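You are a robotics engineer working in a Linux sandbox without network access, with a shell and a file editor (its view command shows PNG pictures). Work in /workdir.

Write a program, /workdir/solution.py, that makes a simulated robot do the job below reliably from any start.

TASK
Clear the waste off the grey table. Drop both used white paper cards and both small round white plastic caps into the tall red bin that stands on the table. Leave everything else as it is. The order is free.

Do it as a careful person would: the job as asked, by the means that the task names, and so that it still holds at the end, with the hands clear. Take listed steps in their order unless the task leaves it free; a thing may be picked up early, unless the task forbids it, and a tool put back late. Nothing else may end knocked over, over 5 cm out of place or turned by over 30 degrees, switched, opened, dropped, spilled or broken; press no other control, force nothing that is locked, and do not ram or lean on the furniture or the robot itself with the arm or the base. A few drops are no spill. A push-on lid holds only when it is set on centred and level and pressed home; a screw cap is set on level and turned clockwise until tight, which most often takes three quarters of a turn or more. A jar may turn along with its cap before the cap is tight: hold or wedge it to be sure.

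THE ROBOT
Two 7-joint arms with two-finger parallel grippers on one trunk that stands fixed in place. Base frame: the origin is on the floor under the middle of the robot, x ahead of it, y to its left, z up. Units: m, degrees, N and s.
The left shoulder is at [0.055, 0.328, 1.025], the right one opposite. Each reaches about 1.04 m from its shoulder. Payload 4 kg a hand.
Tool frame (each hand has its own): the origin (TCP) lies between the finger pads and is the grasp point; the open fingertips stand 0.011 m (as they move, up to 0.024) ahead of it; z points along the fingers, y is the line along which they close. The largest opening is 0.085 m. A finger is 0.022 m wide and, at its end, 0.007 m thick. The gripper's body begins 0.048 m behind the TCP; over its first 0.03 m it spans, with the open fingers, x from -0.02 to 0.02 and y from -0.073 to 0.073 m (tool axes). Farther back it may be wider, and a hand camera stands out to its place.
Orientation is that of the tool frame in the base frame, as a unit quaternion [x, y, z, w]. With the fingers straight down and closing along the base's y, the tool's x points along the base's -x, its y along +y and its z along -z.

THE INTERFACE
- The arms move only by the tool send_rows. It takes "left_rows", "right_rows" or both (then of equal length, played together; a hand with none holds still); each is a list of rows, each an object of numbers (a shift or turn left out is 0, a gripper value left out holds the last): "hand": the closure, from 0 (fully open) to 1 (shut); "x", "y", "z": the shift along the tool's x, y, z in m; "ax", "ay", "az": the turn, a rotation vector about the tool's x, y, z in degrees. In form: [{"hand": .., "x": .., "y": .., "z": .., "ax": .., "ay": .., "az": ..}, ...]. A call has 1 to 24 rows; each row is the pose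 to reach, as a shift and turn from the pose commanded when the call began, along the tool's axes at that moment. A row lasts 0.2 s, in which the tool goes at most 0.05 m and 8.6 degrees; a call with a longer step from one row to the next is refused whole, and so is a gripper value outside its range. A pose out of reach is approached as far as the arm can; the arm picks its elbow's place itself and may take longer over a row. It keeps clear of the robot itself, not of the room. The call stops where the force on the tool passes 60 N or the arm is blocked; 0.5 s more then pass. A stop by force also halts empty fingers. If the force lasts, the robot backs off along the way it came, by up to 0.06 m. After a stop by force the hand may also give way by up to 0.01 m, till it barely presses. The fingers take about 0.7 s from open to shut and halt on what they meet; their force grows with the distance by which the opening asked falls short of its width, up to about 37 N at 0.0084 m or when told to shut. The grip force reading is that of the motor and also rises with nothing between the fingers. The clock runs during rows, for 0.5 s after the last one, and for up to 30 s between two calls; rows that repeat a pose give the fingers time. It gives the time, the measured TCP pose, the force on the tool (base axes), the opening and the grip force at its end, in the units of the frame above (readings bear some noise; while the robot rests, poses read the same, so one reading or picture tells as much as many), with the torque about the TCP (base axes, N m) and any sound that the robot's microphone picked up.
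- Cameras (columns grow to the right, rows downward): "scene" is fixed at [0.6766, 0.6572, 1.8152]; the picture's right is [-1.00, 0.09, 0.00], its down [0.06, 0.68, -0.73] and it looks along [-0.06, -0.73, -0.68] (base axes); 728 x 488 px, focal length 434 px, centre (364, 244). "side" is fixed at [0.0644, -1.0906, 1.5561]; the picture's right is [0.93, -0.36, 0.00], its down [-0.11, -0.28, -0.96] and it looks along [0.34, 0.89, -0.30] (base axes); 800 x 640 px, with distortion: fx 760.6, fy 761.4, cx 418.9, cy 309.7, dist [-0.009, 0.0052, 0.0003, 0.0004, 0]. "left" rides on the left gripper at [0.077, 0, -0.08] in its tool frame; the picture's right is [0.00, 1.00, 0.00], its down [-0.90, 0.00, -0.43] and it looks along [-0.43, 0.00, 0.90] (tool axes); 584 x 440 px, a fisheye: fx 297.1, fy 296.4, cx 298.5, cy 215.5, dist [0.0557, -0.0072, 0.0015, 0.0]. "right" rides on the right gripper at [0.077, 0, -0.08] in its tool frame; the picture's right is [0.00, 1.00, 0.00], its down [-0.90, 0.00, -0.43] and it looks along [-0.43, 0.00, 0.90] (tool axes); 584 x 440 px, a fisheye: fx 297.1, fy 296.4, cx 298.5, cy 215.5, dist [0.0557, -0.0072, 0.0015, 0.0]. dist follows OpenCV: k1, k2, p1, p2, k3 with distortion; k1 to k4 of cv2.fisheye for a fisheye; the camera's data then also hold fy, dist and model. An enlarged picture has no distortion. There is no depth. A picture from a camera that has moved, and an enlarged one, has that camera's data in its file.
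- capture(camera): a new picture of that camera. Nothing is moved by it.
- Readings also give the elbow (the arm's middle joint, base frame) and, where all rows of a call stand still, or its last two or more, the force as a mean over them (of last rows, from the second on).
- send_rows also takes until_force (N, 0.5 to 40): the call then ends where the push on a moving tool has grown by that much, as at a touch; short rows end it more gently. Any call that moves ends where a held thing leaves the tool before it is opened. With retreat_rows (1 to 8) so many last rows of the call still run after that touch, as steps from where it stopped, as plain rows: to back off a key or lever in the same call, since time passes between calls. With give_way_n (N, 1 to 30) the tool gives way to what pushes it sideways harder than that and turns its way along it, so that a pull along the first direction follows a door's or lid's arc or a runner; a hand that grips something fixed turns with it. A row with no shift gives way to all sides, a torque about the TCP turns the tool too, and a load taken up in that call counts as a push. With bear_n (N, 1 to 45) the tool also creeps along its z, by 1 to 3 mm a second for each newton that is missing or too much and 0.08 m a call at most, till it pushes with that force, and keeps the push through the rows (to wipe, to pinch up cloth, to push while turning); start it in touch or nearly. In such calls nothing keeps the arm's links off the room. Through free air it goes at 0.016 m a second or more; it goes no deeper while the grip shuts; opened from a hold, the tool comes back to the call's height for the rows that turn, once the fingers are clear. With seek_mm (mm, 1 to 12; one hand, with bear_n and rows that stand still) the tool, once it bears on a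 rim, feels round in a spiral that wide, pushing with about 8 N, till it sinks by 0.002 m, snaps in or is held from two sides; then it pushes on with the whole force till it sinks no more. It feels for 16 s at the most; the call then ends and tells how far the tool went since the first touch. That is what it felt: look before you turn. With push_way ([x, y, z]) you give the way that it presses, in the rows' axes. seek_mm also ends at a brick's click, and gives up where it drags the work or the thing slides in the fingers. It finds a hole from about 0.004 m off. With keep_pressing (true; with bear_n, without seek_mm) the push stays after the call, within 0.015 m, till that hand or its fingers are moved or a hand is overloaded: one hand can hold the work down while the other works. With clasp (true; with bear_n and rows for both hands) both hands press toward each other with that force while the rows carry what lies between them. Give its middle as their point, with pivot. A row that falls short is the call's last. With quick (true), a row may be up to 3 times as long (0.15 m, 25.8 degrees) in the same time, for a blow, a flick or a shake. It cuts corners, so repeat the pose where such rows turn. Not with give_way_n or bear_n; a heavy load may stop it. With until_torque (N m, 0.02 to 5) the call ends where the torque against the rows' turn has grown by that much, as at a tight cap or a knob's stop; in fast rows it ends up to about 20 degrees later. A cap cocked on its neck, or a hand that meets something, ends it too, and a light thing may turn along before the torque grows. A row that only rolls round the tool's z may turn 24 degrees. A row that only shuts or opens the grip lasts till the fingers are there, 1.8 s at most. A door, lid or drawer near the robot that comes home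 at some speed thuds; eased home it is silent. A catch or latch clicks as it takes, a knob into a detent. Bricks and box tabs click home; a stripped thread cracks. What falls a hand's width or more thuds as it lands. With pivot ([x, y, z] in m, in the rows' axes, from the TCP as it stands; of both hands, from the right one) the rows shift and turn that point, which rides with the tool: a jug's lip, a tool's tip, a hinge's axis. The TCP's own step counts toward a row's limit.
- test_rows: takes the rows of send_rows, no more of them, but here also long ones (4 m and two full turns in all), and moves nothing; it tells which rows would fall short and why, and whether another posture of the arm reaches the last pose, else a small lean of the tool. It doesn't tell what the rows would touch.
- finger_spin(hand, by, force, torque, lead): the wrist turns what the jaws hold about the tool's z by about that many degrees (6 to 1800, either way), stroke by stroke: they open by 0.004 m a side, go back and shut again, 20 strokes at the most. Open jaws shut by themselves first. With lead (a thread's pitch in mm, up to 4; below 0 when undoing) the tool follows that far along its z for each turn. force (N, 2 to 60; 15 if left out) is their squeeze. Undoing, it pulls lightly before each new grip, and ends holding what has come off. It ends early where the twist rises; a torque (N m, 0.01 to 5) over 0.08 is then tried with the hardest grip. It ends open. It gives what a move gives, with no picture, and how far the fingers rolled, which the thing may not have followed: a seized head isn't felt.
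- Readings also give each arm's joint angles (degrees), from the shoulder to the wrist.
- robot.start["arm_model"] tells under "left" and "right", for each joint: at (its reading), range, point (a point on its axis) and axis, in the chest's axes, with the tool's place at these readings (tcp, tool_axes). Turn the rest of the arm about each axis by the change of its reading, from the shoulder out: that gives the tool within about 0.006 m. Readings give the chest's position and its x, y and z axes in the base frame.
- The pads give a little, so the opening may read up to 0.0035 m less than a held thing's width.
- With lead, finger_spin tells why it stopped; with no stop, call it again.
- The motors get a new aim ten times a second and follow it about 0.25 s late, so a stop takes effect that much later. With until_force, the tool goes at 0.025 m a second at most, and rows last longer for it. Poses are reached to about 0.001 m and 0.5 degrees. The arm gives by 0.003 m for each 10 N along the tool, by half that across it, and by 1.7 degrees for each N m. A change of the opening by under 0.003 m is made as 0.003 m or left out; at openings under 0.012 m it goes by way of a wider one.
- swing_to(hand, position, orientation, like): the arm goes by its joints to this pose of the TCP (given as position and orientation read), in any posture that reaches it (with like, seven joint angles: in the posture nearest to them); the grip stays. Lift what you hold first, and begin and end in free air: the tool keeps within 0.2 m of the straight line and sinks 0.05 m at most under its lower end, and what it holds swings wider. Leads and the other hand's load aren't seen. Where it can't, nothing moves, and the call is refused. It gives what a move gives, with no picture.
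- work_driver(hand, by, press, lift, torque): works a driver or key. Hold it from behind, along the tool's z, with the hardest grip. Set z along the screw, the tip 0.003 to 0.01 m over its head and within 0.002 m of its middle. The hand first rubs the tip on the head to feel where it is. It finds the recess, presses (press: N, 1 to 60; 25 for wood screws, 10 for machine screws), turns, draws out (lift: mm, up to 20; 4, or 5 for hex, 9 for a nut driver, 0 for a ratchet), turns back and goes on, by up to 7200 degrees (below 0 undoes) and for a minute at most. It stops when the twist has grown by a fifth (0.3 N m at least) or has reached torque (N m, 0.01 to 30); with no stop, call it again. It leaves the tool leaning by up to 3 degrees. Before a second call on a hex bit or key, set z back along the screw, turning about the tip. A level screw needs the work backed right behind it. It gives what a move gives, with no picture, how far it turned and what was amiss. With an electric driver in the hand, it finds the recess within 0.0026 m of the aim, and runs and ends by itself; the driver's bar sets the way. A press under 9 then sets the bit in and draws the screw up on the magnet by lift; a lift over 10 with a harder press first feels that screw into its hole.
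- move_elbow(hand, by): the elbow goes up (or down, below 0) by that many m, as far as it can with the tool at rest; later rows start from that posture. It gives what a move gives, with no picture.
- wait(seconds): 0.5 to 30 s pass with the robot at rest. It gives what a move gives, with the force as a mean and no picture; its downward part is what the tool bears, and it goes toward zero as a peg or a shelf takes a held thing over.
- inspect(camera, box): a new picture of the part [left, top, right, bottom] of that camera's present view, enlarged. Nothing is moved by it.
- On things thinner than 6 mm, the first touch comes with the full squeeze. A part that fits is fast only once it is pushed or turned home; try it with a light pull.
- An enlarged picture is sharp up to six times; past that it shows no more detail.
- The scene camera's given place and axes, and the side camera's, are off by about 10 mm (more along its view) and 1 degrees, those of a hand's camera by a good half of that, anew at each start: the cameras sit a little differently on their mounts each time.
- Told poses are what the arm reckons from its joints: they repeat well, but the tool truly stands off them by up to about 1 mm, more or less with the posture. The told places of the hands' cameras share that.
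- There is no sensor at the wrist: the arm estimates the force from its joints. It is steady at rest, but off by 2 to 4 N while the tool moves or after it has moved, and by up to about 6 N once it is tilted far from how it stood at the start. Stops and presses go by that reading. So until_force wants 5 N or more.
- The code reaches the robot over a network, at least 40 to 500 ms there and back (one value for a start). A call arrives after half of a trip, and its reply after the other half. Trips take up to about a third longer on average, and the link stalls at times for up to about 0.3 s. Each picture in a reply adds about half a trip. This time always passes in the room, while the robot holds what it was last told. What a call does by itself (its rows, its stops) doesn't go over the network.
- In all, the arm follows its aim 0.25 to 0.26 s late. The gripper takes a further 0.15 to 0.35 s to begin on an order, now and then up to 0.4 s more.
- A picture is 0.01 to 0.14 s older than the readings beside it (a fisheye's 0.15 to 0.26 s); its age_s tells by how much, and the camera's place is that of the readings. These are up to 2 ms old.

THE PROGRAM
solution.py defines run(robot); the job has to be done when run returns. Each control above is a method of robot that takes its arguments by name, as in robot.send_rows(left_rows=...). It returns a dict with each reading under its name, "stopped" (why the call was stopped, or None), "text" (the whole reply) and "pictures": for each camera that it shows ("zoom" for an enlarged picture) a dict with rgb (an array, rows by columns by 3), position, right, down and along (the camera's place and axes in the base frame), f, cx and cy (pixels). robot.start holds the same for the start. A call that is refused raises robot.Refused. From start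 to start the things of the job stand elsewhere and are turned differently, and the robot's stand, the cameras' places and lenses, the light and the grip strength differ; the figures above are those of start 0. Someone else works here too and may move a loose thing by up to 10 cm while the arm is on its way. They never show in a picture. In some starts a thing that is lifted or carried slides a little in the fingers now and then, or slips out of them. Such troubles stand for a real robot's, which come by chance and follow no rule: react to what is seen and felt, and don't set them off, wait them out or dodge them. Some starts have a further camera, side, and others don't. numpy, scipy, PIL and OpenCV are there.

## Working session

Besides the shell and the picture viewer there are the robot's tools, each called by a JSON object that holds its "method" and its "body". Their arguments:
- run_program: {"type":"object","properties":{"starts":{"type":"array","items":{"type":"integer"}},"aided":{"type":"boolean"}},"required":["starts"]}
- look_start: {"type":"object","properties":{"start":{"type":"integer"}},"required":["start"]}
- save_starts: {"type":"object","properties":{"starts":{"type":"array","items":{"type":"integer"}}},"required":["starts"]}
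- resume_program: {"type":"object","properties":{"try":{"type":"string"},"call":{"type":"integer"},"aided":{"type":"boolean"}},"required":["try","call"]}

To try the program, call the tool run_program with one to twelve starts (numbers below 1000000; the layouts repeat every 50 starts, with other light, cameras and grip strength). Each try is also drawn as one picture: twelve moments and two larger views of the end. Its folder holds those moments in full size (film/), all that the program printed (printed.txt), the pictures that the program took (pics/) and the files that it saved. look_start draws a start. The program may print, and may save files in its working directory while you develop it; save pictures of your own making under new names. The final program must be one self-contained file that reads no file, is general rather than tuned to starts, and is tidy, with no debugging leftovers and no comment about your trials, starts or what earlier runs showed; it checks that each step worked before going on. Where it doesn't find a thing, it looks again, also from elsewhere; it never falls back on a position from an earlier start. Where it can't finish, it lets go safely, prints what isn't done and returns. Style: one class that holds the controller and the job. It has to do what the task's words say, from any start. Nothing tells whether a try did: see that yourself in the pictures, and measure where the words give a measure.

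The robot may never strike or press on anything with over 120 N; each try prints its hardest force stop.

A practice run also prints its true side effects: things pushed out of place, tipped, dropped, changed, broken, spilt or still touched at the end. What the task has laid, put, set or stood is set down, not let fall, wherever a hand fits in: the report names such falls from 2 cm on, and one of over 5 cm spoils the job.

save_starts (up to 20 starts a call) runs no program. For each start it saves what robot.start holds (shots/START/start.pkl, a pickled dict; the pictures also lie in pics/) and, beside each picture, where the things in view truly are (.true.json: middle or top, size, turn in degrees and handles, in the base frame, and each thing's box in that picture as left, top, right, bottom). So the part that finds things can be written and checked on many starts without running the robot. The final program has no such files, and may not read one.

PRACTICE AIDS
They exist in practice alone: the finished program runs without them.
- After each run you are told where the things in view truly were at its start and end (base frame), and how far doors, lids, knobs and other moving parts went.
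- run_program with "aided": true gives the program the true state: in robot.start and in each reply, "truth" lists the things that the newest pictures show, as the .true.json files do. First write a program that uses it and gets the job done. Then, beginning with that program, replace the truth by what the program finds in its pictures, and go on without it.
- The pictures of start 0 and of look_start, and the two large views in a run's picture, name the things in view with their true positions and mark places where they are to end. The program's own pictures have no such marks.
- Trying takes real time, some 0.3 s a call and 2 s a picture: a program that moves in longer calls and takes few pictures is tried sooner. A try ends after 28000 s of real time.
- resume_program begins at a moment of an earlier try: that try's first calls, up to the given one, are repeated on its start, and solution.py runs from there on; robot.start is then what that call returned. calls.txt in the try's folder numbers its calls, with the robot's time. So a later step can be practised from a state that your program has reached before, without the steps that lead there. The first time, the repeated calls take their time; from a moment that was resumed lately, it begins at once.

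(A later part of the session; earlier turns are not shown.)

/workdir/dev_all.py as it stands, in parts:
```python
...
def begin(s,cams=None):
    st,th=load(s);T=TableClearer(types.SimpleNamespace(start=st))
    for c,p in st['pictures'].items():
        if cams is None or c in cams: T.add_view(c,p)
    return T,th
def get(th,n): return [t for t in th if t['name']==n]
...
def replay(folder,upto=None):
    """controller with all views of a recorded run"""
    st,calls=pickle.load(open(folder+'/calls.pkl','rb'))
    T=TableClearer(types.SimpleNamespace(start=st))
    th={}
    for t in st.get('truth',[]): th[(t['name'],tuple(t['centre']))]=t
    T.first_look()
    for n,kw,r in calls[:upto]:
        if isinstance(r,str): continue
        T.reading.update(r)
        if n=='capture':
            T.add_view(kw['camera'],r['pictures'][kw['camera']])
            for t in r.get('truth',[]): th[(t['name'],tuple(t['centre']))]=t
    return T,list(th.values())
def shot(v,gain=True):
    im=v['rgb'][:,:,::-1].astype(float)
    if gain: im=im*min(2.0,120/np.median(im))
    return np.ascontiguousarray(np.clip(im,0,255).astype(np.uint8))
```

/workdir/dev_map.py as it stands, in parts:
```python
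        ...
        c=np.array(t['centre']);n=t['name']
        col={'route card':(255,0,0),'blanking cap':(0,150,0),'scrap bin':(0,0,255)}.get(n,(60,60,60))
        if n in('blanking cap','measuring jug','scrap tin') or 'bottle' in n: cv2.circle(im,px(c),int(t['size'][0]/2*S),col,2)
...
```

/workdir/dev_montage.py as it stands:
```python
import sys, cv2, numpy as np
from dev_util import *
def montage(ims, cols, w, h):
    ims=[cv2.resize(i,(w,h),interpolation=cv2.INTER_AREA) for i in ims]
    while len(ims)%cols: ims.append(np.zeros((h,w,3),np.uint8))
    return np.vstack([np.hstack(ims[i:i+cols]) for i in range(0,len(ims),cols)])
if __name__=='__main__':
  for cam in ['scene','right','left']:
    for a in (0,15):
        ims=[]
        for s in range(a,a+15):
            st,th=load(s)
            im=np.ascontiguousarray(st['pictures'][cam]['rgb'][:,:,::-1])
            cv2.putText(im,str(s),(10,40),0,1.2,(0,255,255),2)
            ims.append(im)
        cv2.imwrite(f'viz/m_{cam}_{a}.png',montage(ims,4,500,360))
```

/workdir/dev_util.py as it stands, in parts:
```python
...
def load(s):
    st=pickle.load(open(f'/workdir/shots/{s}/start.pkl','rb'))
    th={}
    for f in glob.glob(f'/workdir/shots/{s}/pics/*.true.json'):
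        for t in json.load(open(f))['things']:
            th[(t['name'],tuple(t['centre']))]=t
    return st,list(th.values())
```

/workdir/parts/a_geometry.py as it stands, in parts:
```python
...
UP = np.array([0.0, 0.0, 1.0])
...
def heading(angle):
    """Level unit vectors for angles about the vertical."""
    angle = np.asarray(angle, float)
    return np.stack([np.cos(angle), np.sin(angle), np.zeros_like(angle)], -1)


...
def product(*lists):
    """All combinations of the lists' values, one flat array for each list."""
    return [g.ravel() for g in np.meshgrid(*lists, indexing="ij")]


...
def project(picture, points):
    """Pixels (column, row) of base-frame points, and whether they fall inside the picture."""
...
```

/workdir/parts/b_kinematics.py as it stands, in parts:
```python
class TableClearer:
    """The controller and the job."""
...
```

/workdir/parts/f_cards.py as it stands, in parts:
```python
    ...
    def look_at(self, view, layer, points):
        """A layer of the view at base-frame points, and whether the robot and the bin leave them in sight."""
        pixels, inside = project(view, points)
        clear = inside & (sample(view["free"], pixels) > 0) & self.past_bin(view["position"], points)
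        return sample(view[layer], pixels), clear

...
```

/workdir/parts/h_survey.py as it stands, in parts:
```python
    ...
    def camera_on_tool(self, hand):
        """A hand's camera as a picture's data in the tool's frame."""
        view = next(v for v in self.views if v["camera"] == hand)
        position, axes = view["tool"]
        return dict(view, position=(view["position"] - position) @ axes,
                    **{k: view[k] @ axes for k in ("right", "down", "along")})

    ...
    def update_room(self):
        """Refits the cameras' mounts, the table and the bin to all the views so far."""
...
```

View /workdir/viz/a.png

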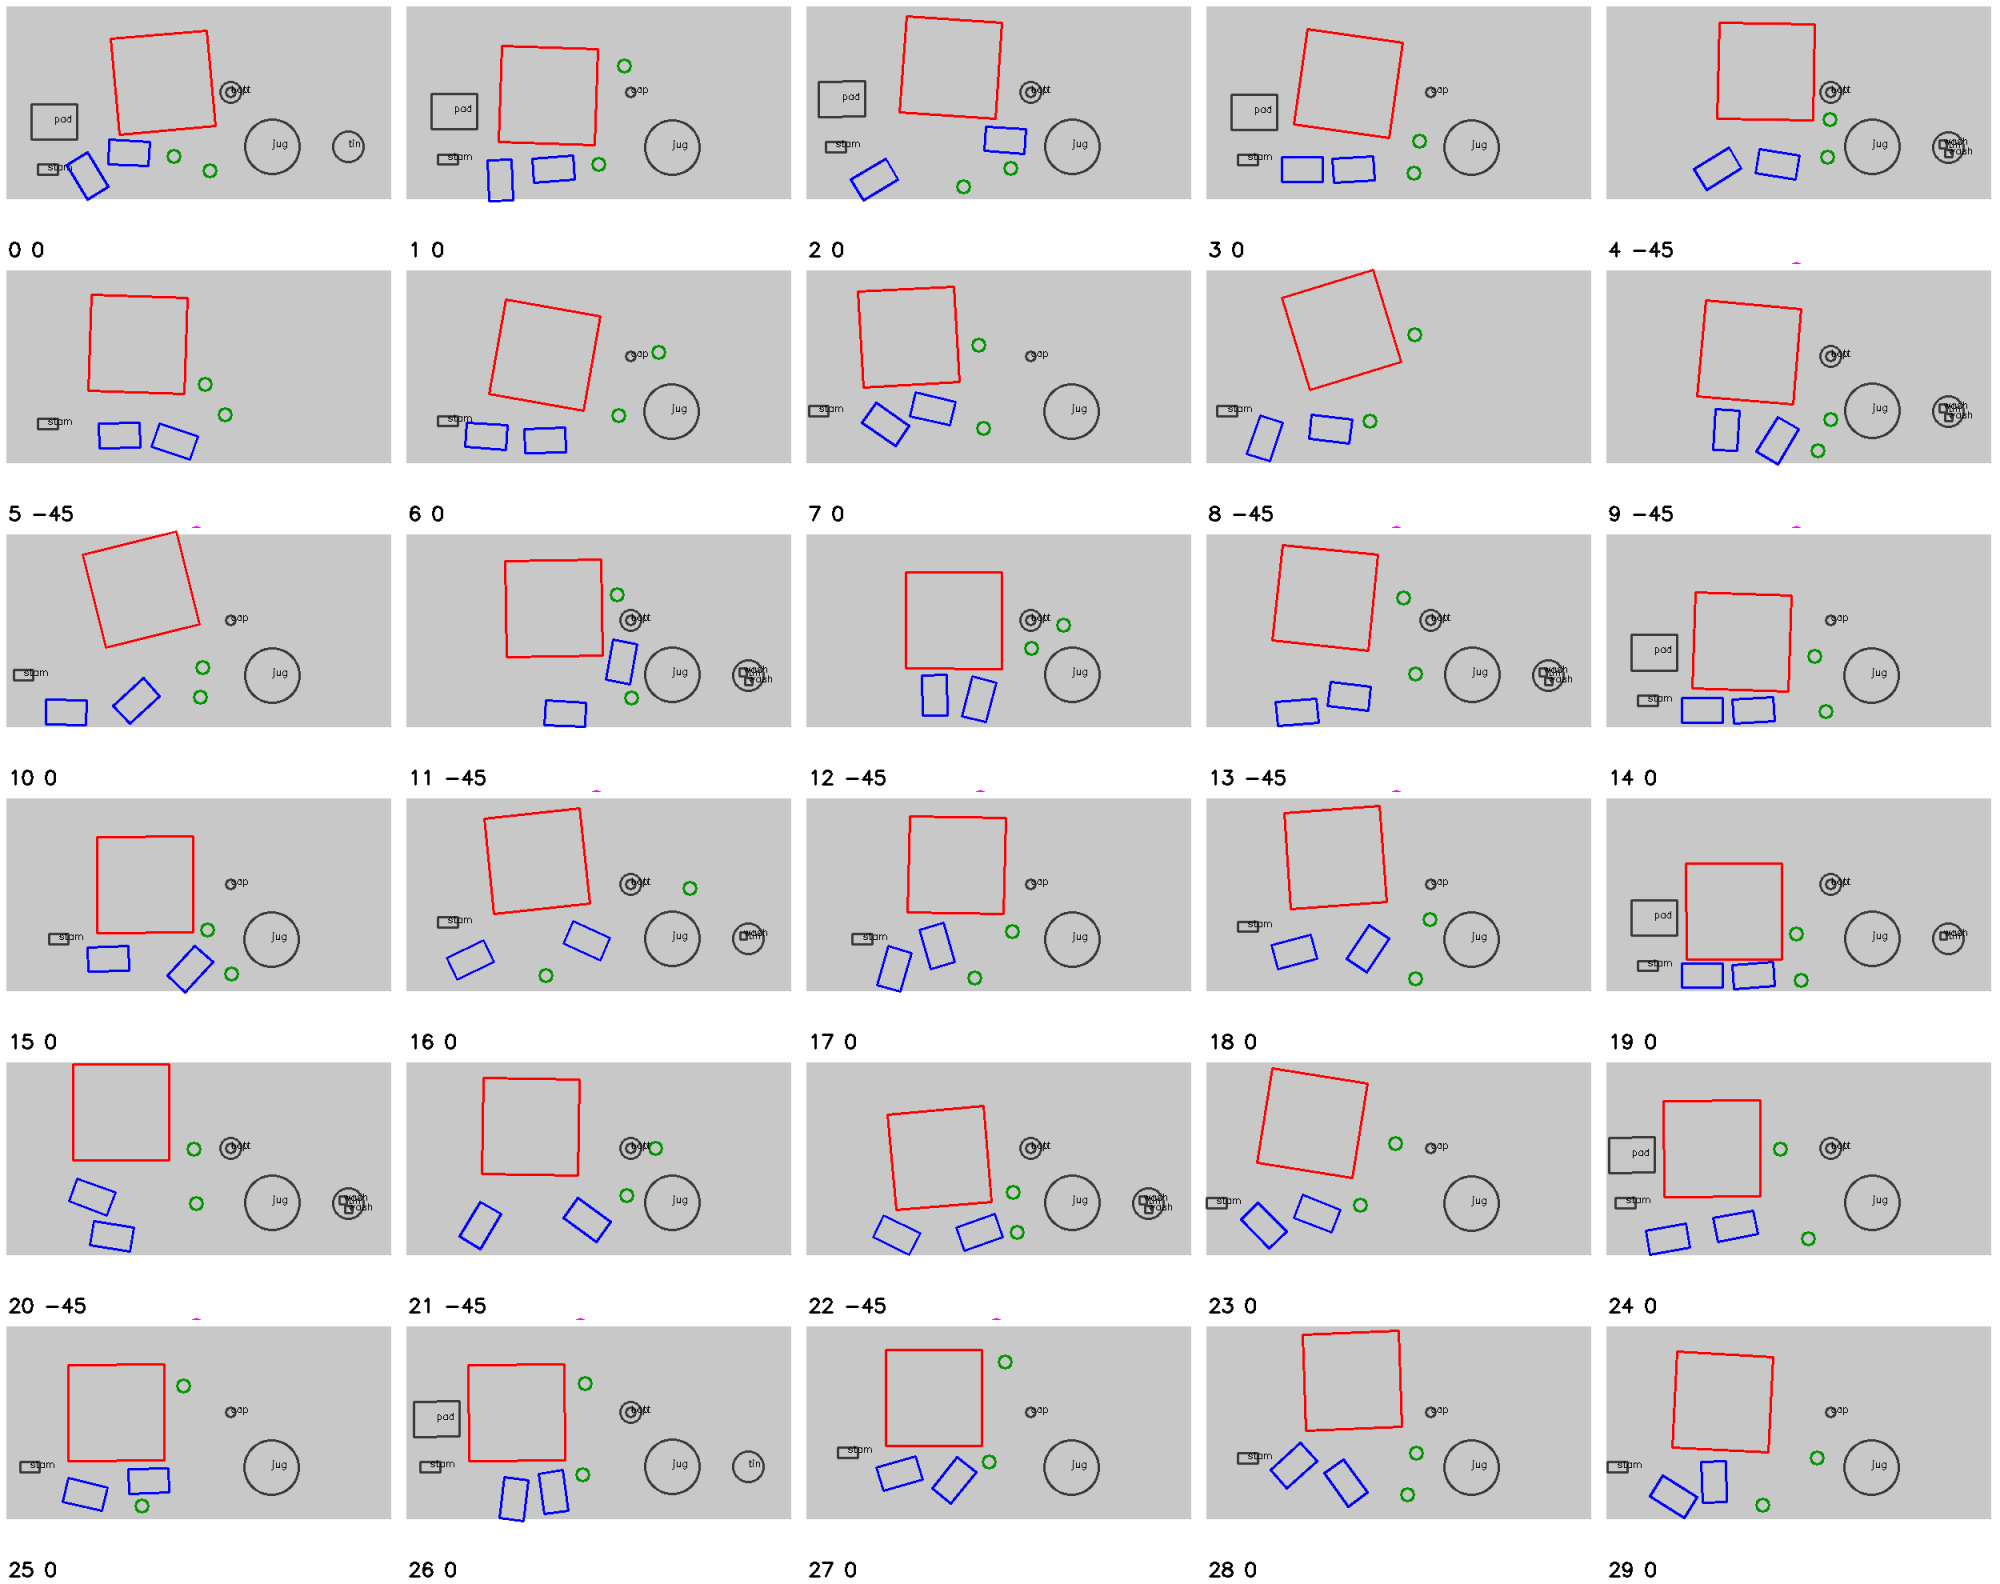

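```bash
cd /workdir && cat > dev_v.py <<'E'
from dev_all import *
import sys
st,calls=pickle.load(open(sys.argv[1]+'/calls.pkl','rb'))
ims=[]
for k,(n,kw,r) in enumerate(calls):
    if n=='capture' and not isinstance(r,str):
        im=shot(r['pictures'][kw['camera']]); cv2.putText(im,'%d/%d'%(len(ims),k+1),(5,25),0,0.8,(0,255,255),2); ims.append(im)
sel=[ims[int(i)] for i in sys.argv[2:]] or ims
n=len(sel); cols=3 if n<=9 else (4 if n<=16 else 6); w=min(584,1900//cols)
cv2.imwrite('viz/a.png',montage(sel,cols,w,w*440//584))
E
python3 dev_v.py runs/006_start12
```

```text
(no output)
```

View /workdir/viz/a.png

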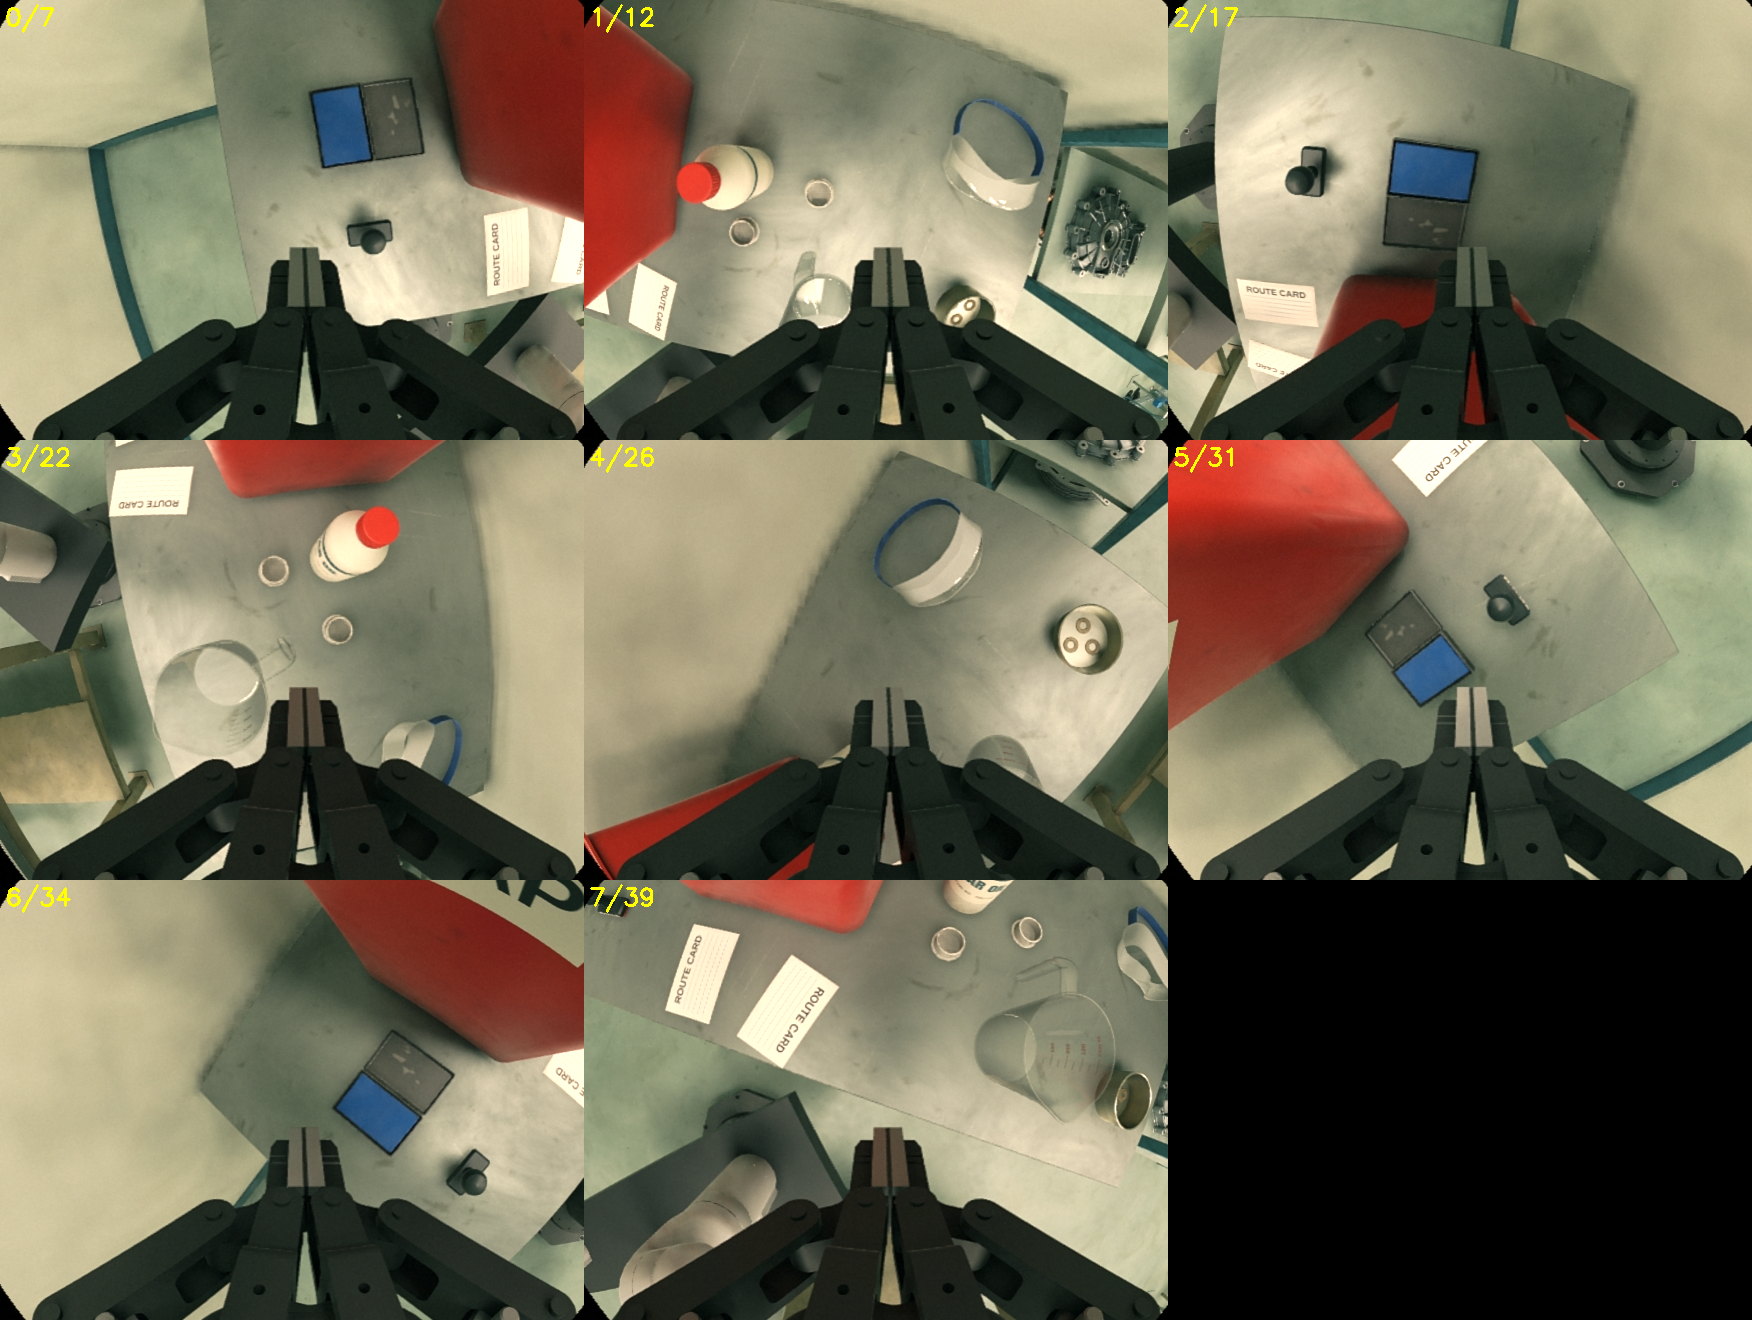

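```bash
cd /workdir && cat > dev_c0.py <<'E'
from dev_all import *
import os
def cached(folder):
    f=folder+'/T.pkl'
    T,th=replay(folder); T.update_room(); T.update_room()
    return T,th
ims=[]
for s in (1,12,19,21):
    T,th=cached('runs/006_start%d'%s)
    print(s,T.table['origin'],T.mounts['right'])
    for t in get(th,'blanking cap'):
        c=np.array(t['centre'])
        for v in T.views:
            p,ok=project(v,c)
            if ok and T.look_at(v,'white',c[None])[1][0]:
                r=int(v['f']*0.04/np.linalg.norm(v['position']-c))+(4 if v['tool'] is not None else 14)
                im=cv2.getRectSubPix(shot(v),(2*r,2*r),tuple(map(float,p)))
                im=cv2.resize(im,(160,160),interpolation=cv2.INTER_CUBIC); cv2.putText(im,'%d %s'%(s,v['camera']),(2,12),0,0.4,(0,255,255),1); ims.append(im)
cv2.imwrite('viz/a.png',montage(ims,10,160,160))
E
time python3 dev_c0.py
```

```text
1 [ 0.4505 -0.      0.843 ] [-0.0069  0.0012  0.0062 -0.0035  0.0024 -0.0054]
12 [ 0.3544 -0.3536  0.8408] [-0.0043 -0.0028  0.0006 -0.0062 -0.001  -0.0119]
19 [ 0.3998 -0.0008  0.8471] [-0.0027 -0.0023 -0.0019  0.001  -0.0054  0.0028]
21 [ 0.3555 -0.3539  0.8403] [ 0.0018 -0.002  -0.0029 -0.0044 -0.0009 -0.0027]
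real	0m19.450s
user	0m22.310s
sys	0m0.216s
```

View /workdir/viz/a.png

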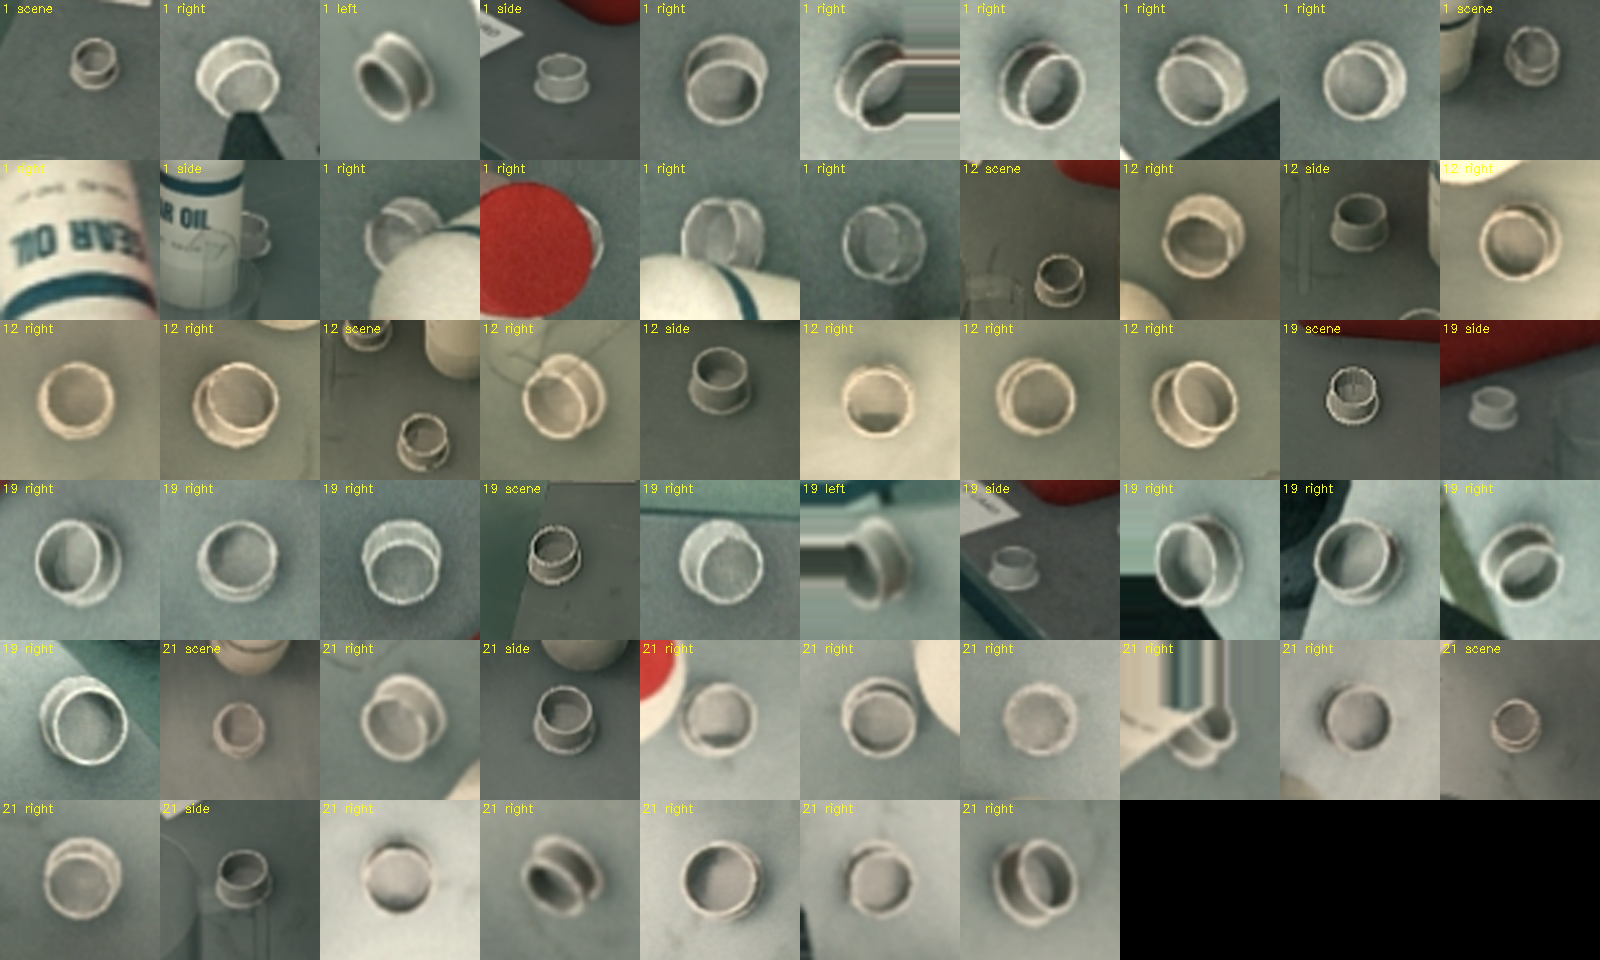

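```bash
cd /workdir && cat >> dev_all.py <<'E'
def cached(folder):
    """replayed controller with refitted room, kept on disk"""
    import os
    f=folder+'/T.pkl'
    if not os.path.exists(f):
        T,th=replay(folder); T.update_room(); T.update_room()
        d=dict(T.__dict__); d['robot']=types.SimpleNamespace(start=T.robot.start); pickle.dump((d,th),open(f,'wb'))
    d,th=pickle.load(open(f,'rb')); T=TableClearer(d['robot']); T.__dict__.update(d)
    return T,th
E
cat > dev_c1.py <<'E'
from dev_all import *
ims=[];jug=[]
for s in (1,12,19,21):
    T,th=cached('runs/006_start%d'%s); z=T.table['origin'][2]
    for t in get(th,'blanking cap'):
        c=np.array(t['centre'])
        for v in T.views:
            if v['tool'] is None or v['camera']=='left' or not T.look_at(v,'white',c[None])[1][0]: continue
            c[2]=z+0.02
            r=np.arange(0.012,0.028,0.001); a=heading(np.arange(32)*np.pi/16)
            best=None
            for dx,dy in zip(*product(np.arange(-.004,.0041,.0005),np.arange(-.004,.0041,.0005))):
                w=T.look_at(v,'white',c+[dx,dy,0]+r[:,None,None]*a)[0].mean(1)
                sc=w[6]-w[2]
                if best is None or sc>best[0]: best=(sc,dx,dy,w)
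            print(s,'d=%.2f'%np.linalg.norm(v['position']-c),np.round(best[1:3],4),np.round(100*(best[3]-best[3][-1])).astype(int))
    j=get(th,'measuring jug')[0]; print(j)
    for v in T.views:
        c=np.array(j['centre']); 
        if v['tool'] is None or not T.look_at(v,'white',c[None])[1][0]: continue
        p=project(v,c)[0]; r=int(v['f']*0.14/np.linalg.norm(v['position']-c))
        im=cv2.getRectSubPix(shot(v),(2*r,2*r),tuple(map(float,p))); k=380/(2*r); im=cv2.resize(im,(380,380),interpolation=cv2.INTER_CUBIC)
        d=heading(np.radians(j['yaw'])); c0=c.copy(); c0[2]=z
        pts=[c0+0.06*heading(a)+UP*0.145 for a in np.arange(12)*np.pi/6]+[c0+0.046*heading(a) for a in np.arange(12)*np.pi/6]+[c0+d*x+UP*h for x,h in((0.06,.125),(.1,.125),(.1,.04))]
        for q in project(v,np.array(pts))[0]: cv2.circle(im,tuple(int(x) for x in (q-p+r)*k),2,(0,0,255),-1)
        jug.append(im)
cv2.imwrite('viz/a.png',montage(jug[:20],5,380,380))
E
time python3 dev_c1.py; grep -v "^  \[" runs/005_start3/printed.txt | head -60
```

```text
1 d=0.46 [-0.002 -0.002] [23 21 20 22 28 32 32 26 16  7  2  0  0  0  0  0]
1 d=0.47 [-0.002 -0.002] [-9 -9 -6  3 19 33 37 28 15  4 -1 -3 -3 -2 -1  0]
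1 d=0.59 [-0.0025 -0.0015] [-38 -34 -27 -14   2  14  22  19  13   6   0  -2  -2  -2  -1   0]
1 d=0.53 [-0.001 -0.002] [19 19 21 29 40 50 53 45 33 21 14 11  9  6  3  0]
1 d=0.38 [-0.002 -0.003] [ 5  2  1  7 22 37 43 35 22 10  5  4  5  4  2  0]
1 d=0.66 [-0.004   0.0025] [35 34 33 32 32 31 28 25 21 17 12  9  6  3  1  0]
1 d=0.47 [-0.004 -0.003] [-3 -3  0  5 10 15 16 14 10  5  2  0  0 -1  0  0]
1 d=0.36 [-0.002  -0.0025] [-33 -31 -25 -19 -13  -7  -1   3   2  -2  -6  -6  -5  -4  -2   0]
1 d=0.55 [-0.003 -0.003] [-5 -5 -3  0  6 12 16 14  9  3  0 -1 -1 -1 -1  0]
1 d=0.45 [-0.003 -0.003] [ 7  7  9 15 24 31 31 23 13  4  0 -1  0  0  0  0]
{'name': 'measuring jug', 'centre': [0.6, -0.38, 0.912], 'size': [0.173, 0.12, 0.145], 'yaw': 20.0, 'tilt': 0, 'foot_top_z': [0.84, 0.985], 'handles': [[0.676, -0.353, 0.92]]}
12 d=0.40 [-0.002   0.0015] [-7 -8 -7  2 18 34 41 36 23  9  2  0  0  1  1  0]
12 d=0.44 [-0.0005  0.0005] [-25 -28 -28 -20  -5   9  16  11   1  -7 -10  -7  -4  -1   0   0]
12 d=0.41 [-0.0015  0.0015] [-7 -7 -4  4 16 28 32 29 21 12  4 -1 -3 -2 -1  0]
12 d=0.40 [-0.002   0.0025] [-2 -3 -2  5 18 29 33 25 13  4  1  1  1  2  1  0]
12 d=0.44 [-0.002  0.003] [ 0  0  3 11 21 31 33 26 15  5  0 -2 -2 -1 -1  0]
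12 d=0.41 [0.     0.0015] [-23 -24 -24 -19  -7   6  12  11   6   1  -1  -2  -2  -2  -1   0]
12 d=0.42 [-0.0005  0.0025] [-5 -6 -5  2 15 28 33 29 20 12  8  6  4  1  0  0]
12 d=0.46 [-0.001  0.004] [-6 -5 -2  8 22 34 36 27 13  3 -2 -2 -2 -1 -1  0]
{'name': 'measuring jug', 'centre': [0.12, -0.799, 0.912], 'size': [0.173, 0.12, 0.145], 'yaw': -25.0, 'tilt': 0, 'foot_top_z': [0.84, 0.985], 'handles': [[0.193, -0.833, 0.92]]}
19 d=0.45 [ 0.    -0.003] [-12 -13 -10  -1  14  27  30  22   9  -1  -5  -6  -5  -3  -1   0]
19 d=0.41 [-0.0005 -0.0015] [-6 -7 -6  0 14 28 32 26 17 10  7  4  1 -1 -1  0]
19 d=0.38 [-0.002  -0.0005] [ 9  8  9 15 29 42 46 37 21  8  2  1  1  1  1  0]
19 d=0.41 [-0.001  -0.0015] [ 5  4  5 10 22 33 38 32 21 11  5  2  2  2  1  0]
19 d=0.50 [ 0.0025 -0.0025] [27 29 34 45 59 70 72 59 41 22 10  4  2  1  0  0]
19 d=0.43 [ 0.0015 -0.0015] [ 9 10 12 20 36 52 56 43 24 11  6  6  6  4  2  0]
19 d=0.57 [-0.0005  0.0015] [-34 -29 -20  -6   8  19  25  24  19  13   8   6   3   2   1   0]
19 d=0.35 [-0.0005  0.    ] [ 0 -2 -2  3 21 43 51 39 19  7  4  4  4  2  1  0]
{'name': 'measuring jug', 'centre': [0.55, -0.38, 0.912], 'size': [0.173, 0.12, 0.145], 'yaw': 20.0, 'tilt': 0, 'foot_top_z': [0.84, 0.985], 'handles': [[0.626, -0.353, 0.92]]}
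21 d=0.45 [-0.0005  0.002 ] [ 1  1  4 11 20 27 28 23 15  7  1 -1 -1 -1 -1  0]
21 d=0.47 [0.0005 0.    ] [-14 -15 -13  -6   2   8  10   7   2  -3  -4  -3  -2  -2  -1   0]
21 d=0.40 [0.     0.0005] [ -8 -10  -9  -1  10  20  22  16   6  -2  -4  -2   1   1   1   0]
21 d=0.46 [-0.0005  0.001 ] [-6 -5 -3  1  5 10 13 13 10  6  1 -1 -2 -1 -1  0]
21 d=0.61 [0.0025 0.0035] [-16 -15 -11  -7  -1   3   6   5   4   1  -1  -2  -2  -2  -1   0]
21 d=0.46 [0.0005 0.    ] [-33 -34 -30 -22 -12  -3   1   1  -3  -7  -9  -8  -5  -3  -2   0]
21 d=0.38 [-0.0005  0.001 ] [ 6  5  5 10 19 28 32 27 17  8  3  3  3  3  2  0]
21 d=0.47 [0.     0.0005] [-31 -33 -30 -22 -12  -4   0  -1  -5  -8  -9  -7  -4  -2  -1   0]
21 d=0.69 [0.001 0.002] [-31 -23 -13  -3   5  12  15  15  13  10   7   4   2   1   0   0]
21 d=0.38 [0. 0.] [-33 -34 -32 -24  -8   7  14  11   3  -2  -3  -3  -4  -3  -2   0]
21 d=0.49 [0.     0.0005] [-21 -22 -19 -12  -4   2   5   3  -2  -6  -8  -7  -4  -2  -1   0]
21 d=0.51 [0.002 0.003] [-25 -22 -15  -3   9  18  21  17  10   3  -1  -2  -2  -1  -1   0]
{'name': 'measuring jug', 'centre': [0.12, -0.799, 0.912], 'size': [0.173, 0.12, 0.145], 'yaw': -25.0, 'tilt': 0, 'foot_top_z': [0.84, 0.985], 'handles': [[0.193, -0.833, 0.92]]}
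went 0.09842179131832146 0 1.5219645500183105
op 0.04 along 0 force 6 card [ 0.53  -0.06   0.841] -86.0
   touch z 0.0232 [-2.6, 1.5, 2.3]
   cmd [-0.04, 0, 0] 0 hand [-0.0386 -0.0001 -0.0005] z 0.8642 card [-0.029  0.     0.   ] 0.0 F [-0.1, -0.3, 6.6] None
   cmd [0, 0, 0] 25 hand [-0.001   0.0007  0.0004] z 0.8646 card [0.001 0.001 0.   ] 5.0 F [-2.0, 1.3, 6.2] None
   cmd [0.04, 0, 0] -25 hand [ 0.0397 -0.0001  0.    ] z 0.8646 card [ 0.036 -0.004  0.   ] -23.0 F [-2.7, 1.5, 6.3] None
op 0.04 along 0 force 12 card [ 0.537 -0.063  0.841] -104.0
   touch z 0.023299999999999987 [-1.4, 0.2, 0.4]
   cmd [-0.04, 0, 0] 0 hand [-0.0372 -0.0006 -0.001 ] z 0.8638 card [-0.034 -0.001  0.   ] 0.0 F [1.9, 0.2, 11.4] None
   cmd [0, 0, 0] 25 hand [-0.0014  0.0006  0.0003] z 0.8641 card [-0.001  0.001  0.   ] 2.0 F [-1.7, 0.8, 11.5] None
   cmd [0.04, 0, 0] -25 hand [0.0382 0.0005 0.    ] z 0.8641 card [0.037 0.    0.   ] -23.0 F [-3.8, 1.3, 12.0] None
op 0.0 along 0 force 8 card [ 0.539 -0.063  0.841] -125.0
   touch z 0.024699999999999944 [-1.4, 1.2, 0.8]
   cmd [-0.04, 0, 0] 0 hand [-0.0379 -0.0001 -0.0004] z 0.8658 card [-0.037  0.     0.   ] 0.0 F [0.8, 0.8, 7.5] None
   cmd [0, 0, 0] 25 hand [-0.0016  0.0006  0.    ] z 0.8658 card [ 0.001 -0.001  0.   ] 0.0 F [-1.4, 0.2, 7.4] None
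   cmd [0.04, 0, 0] -25 hand [0.0392 0.0003 0.0001] z 0.8659 card [0.035 0.001 0.   ] -13.0 F [-3.7, 0.0, 8.2] None
op 0.075 along 1 force 8 card [ 0.538 -0.063  0.841] -138.0
   touch z 0.015499999999999958 [-1.8, 1.3, 2.0]
   cmd [-0.04, 0, 0] 0 hand [-0.0379 -0.0014 -0.0009] z 0.8561 card [-0.035  0.001  0.   ] 0.0 F [0.9, 0.7, 7.0] None
   cmd [0, 0, 0] 25 hand [-0.0014  0.0003  0.    ] z 0.8561 card [-0.003  0.001  0.   ] 24.0 F [-1.2, 0.7, 8.0] None
   cmd [0.04, 0, 0] -25 hand [0.0395 0.0011 0.    ] z 0.8561 card [ 0.04  -0.001  0.   ] -25.0 F [-1.7, 0.4, 8.7] None
op 0.075 along 1 force 16 card [ 0.54  -0.062  0.841] -139.0
   touch z 0.015499999999999958 [-1.9, -0.6, 2.2]
   cmd [-0.04, 0, 0] 0 hand [-0.0378 -0.0001 -0.0017] z 0.8553 card [-0.038  0.001  0.   ] 0.0 F [2.5, 0.7, 17.1] None
   cmd [0, 0, 0] 25 hand [-0.0015  0.0001 -0.0003] z 0.855 card [-0.002  0.     0.   ] 24.0 F [-2.3, 0.0, 17.4] None
   cmd [0.04, 0, 0] -25 hand [0.0382 0.0008 0.0002] z 0.8552 card [0.04  0.001 0.   ] -24.0 F [-5.4, 0.4, 16.2] None
real	0m22.669s
user	0m25.209s
sys	0m0.568s
```

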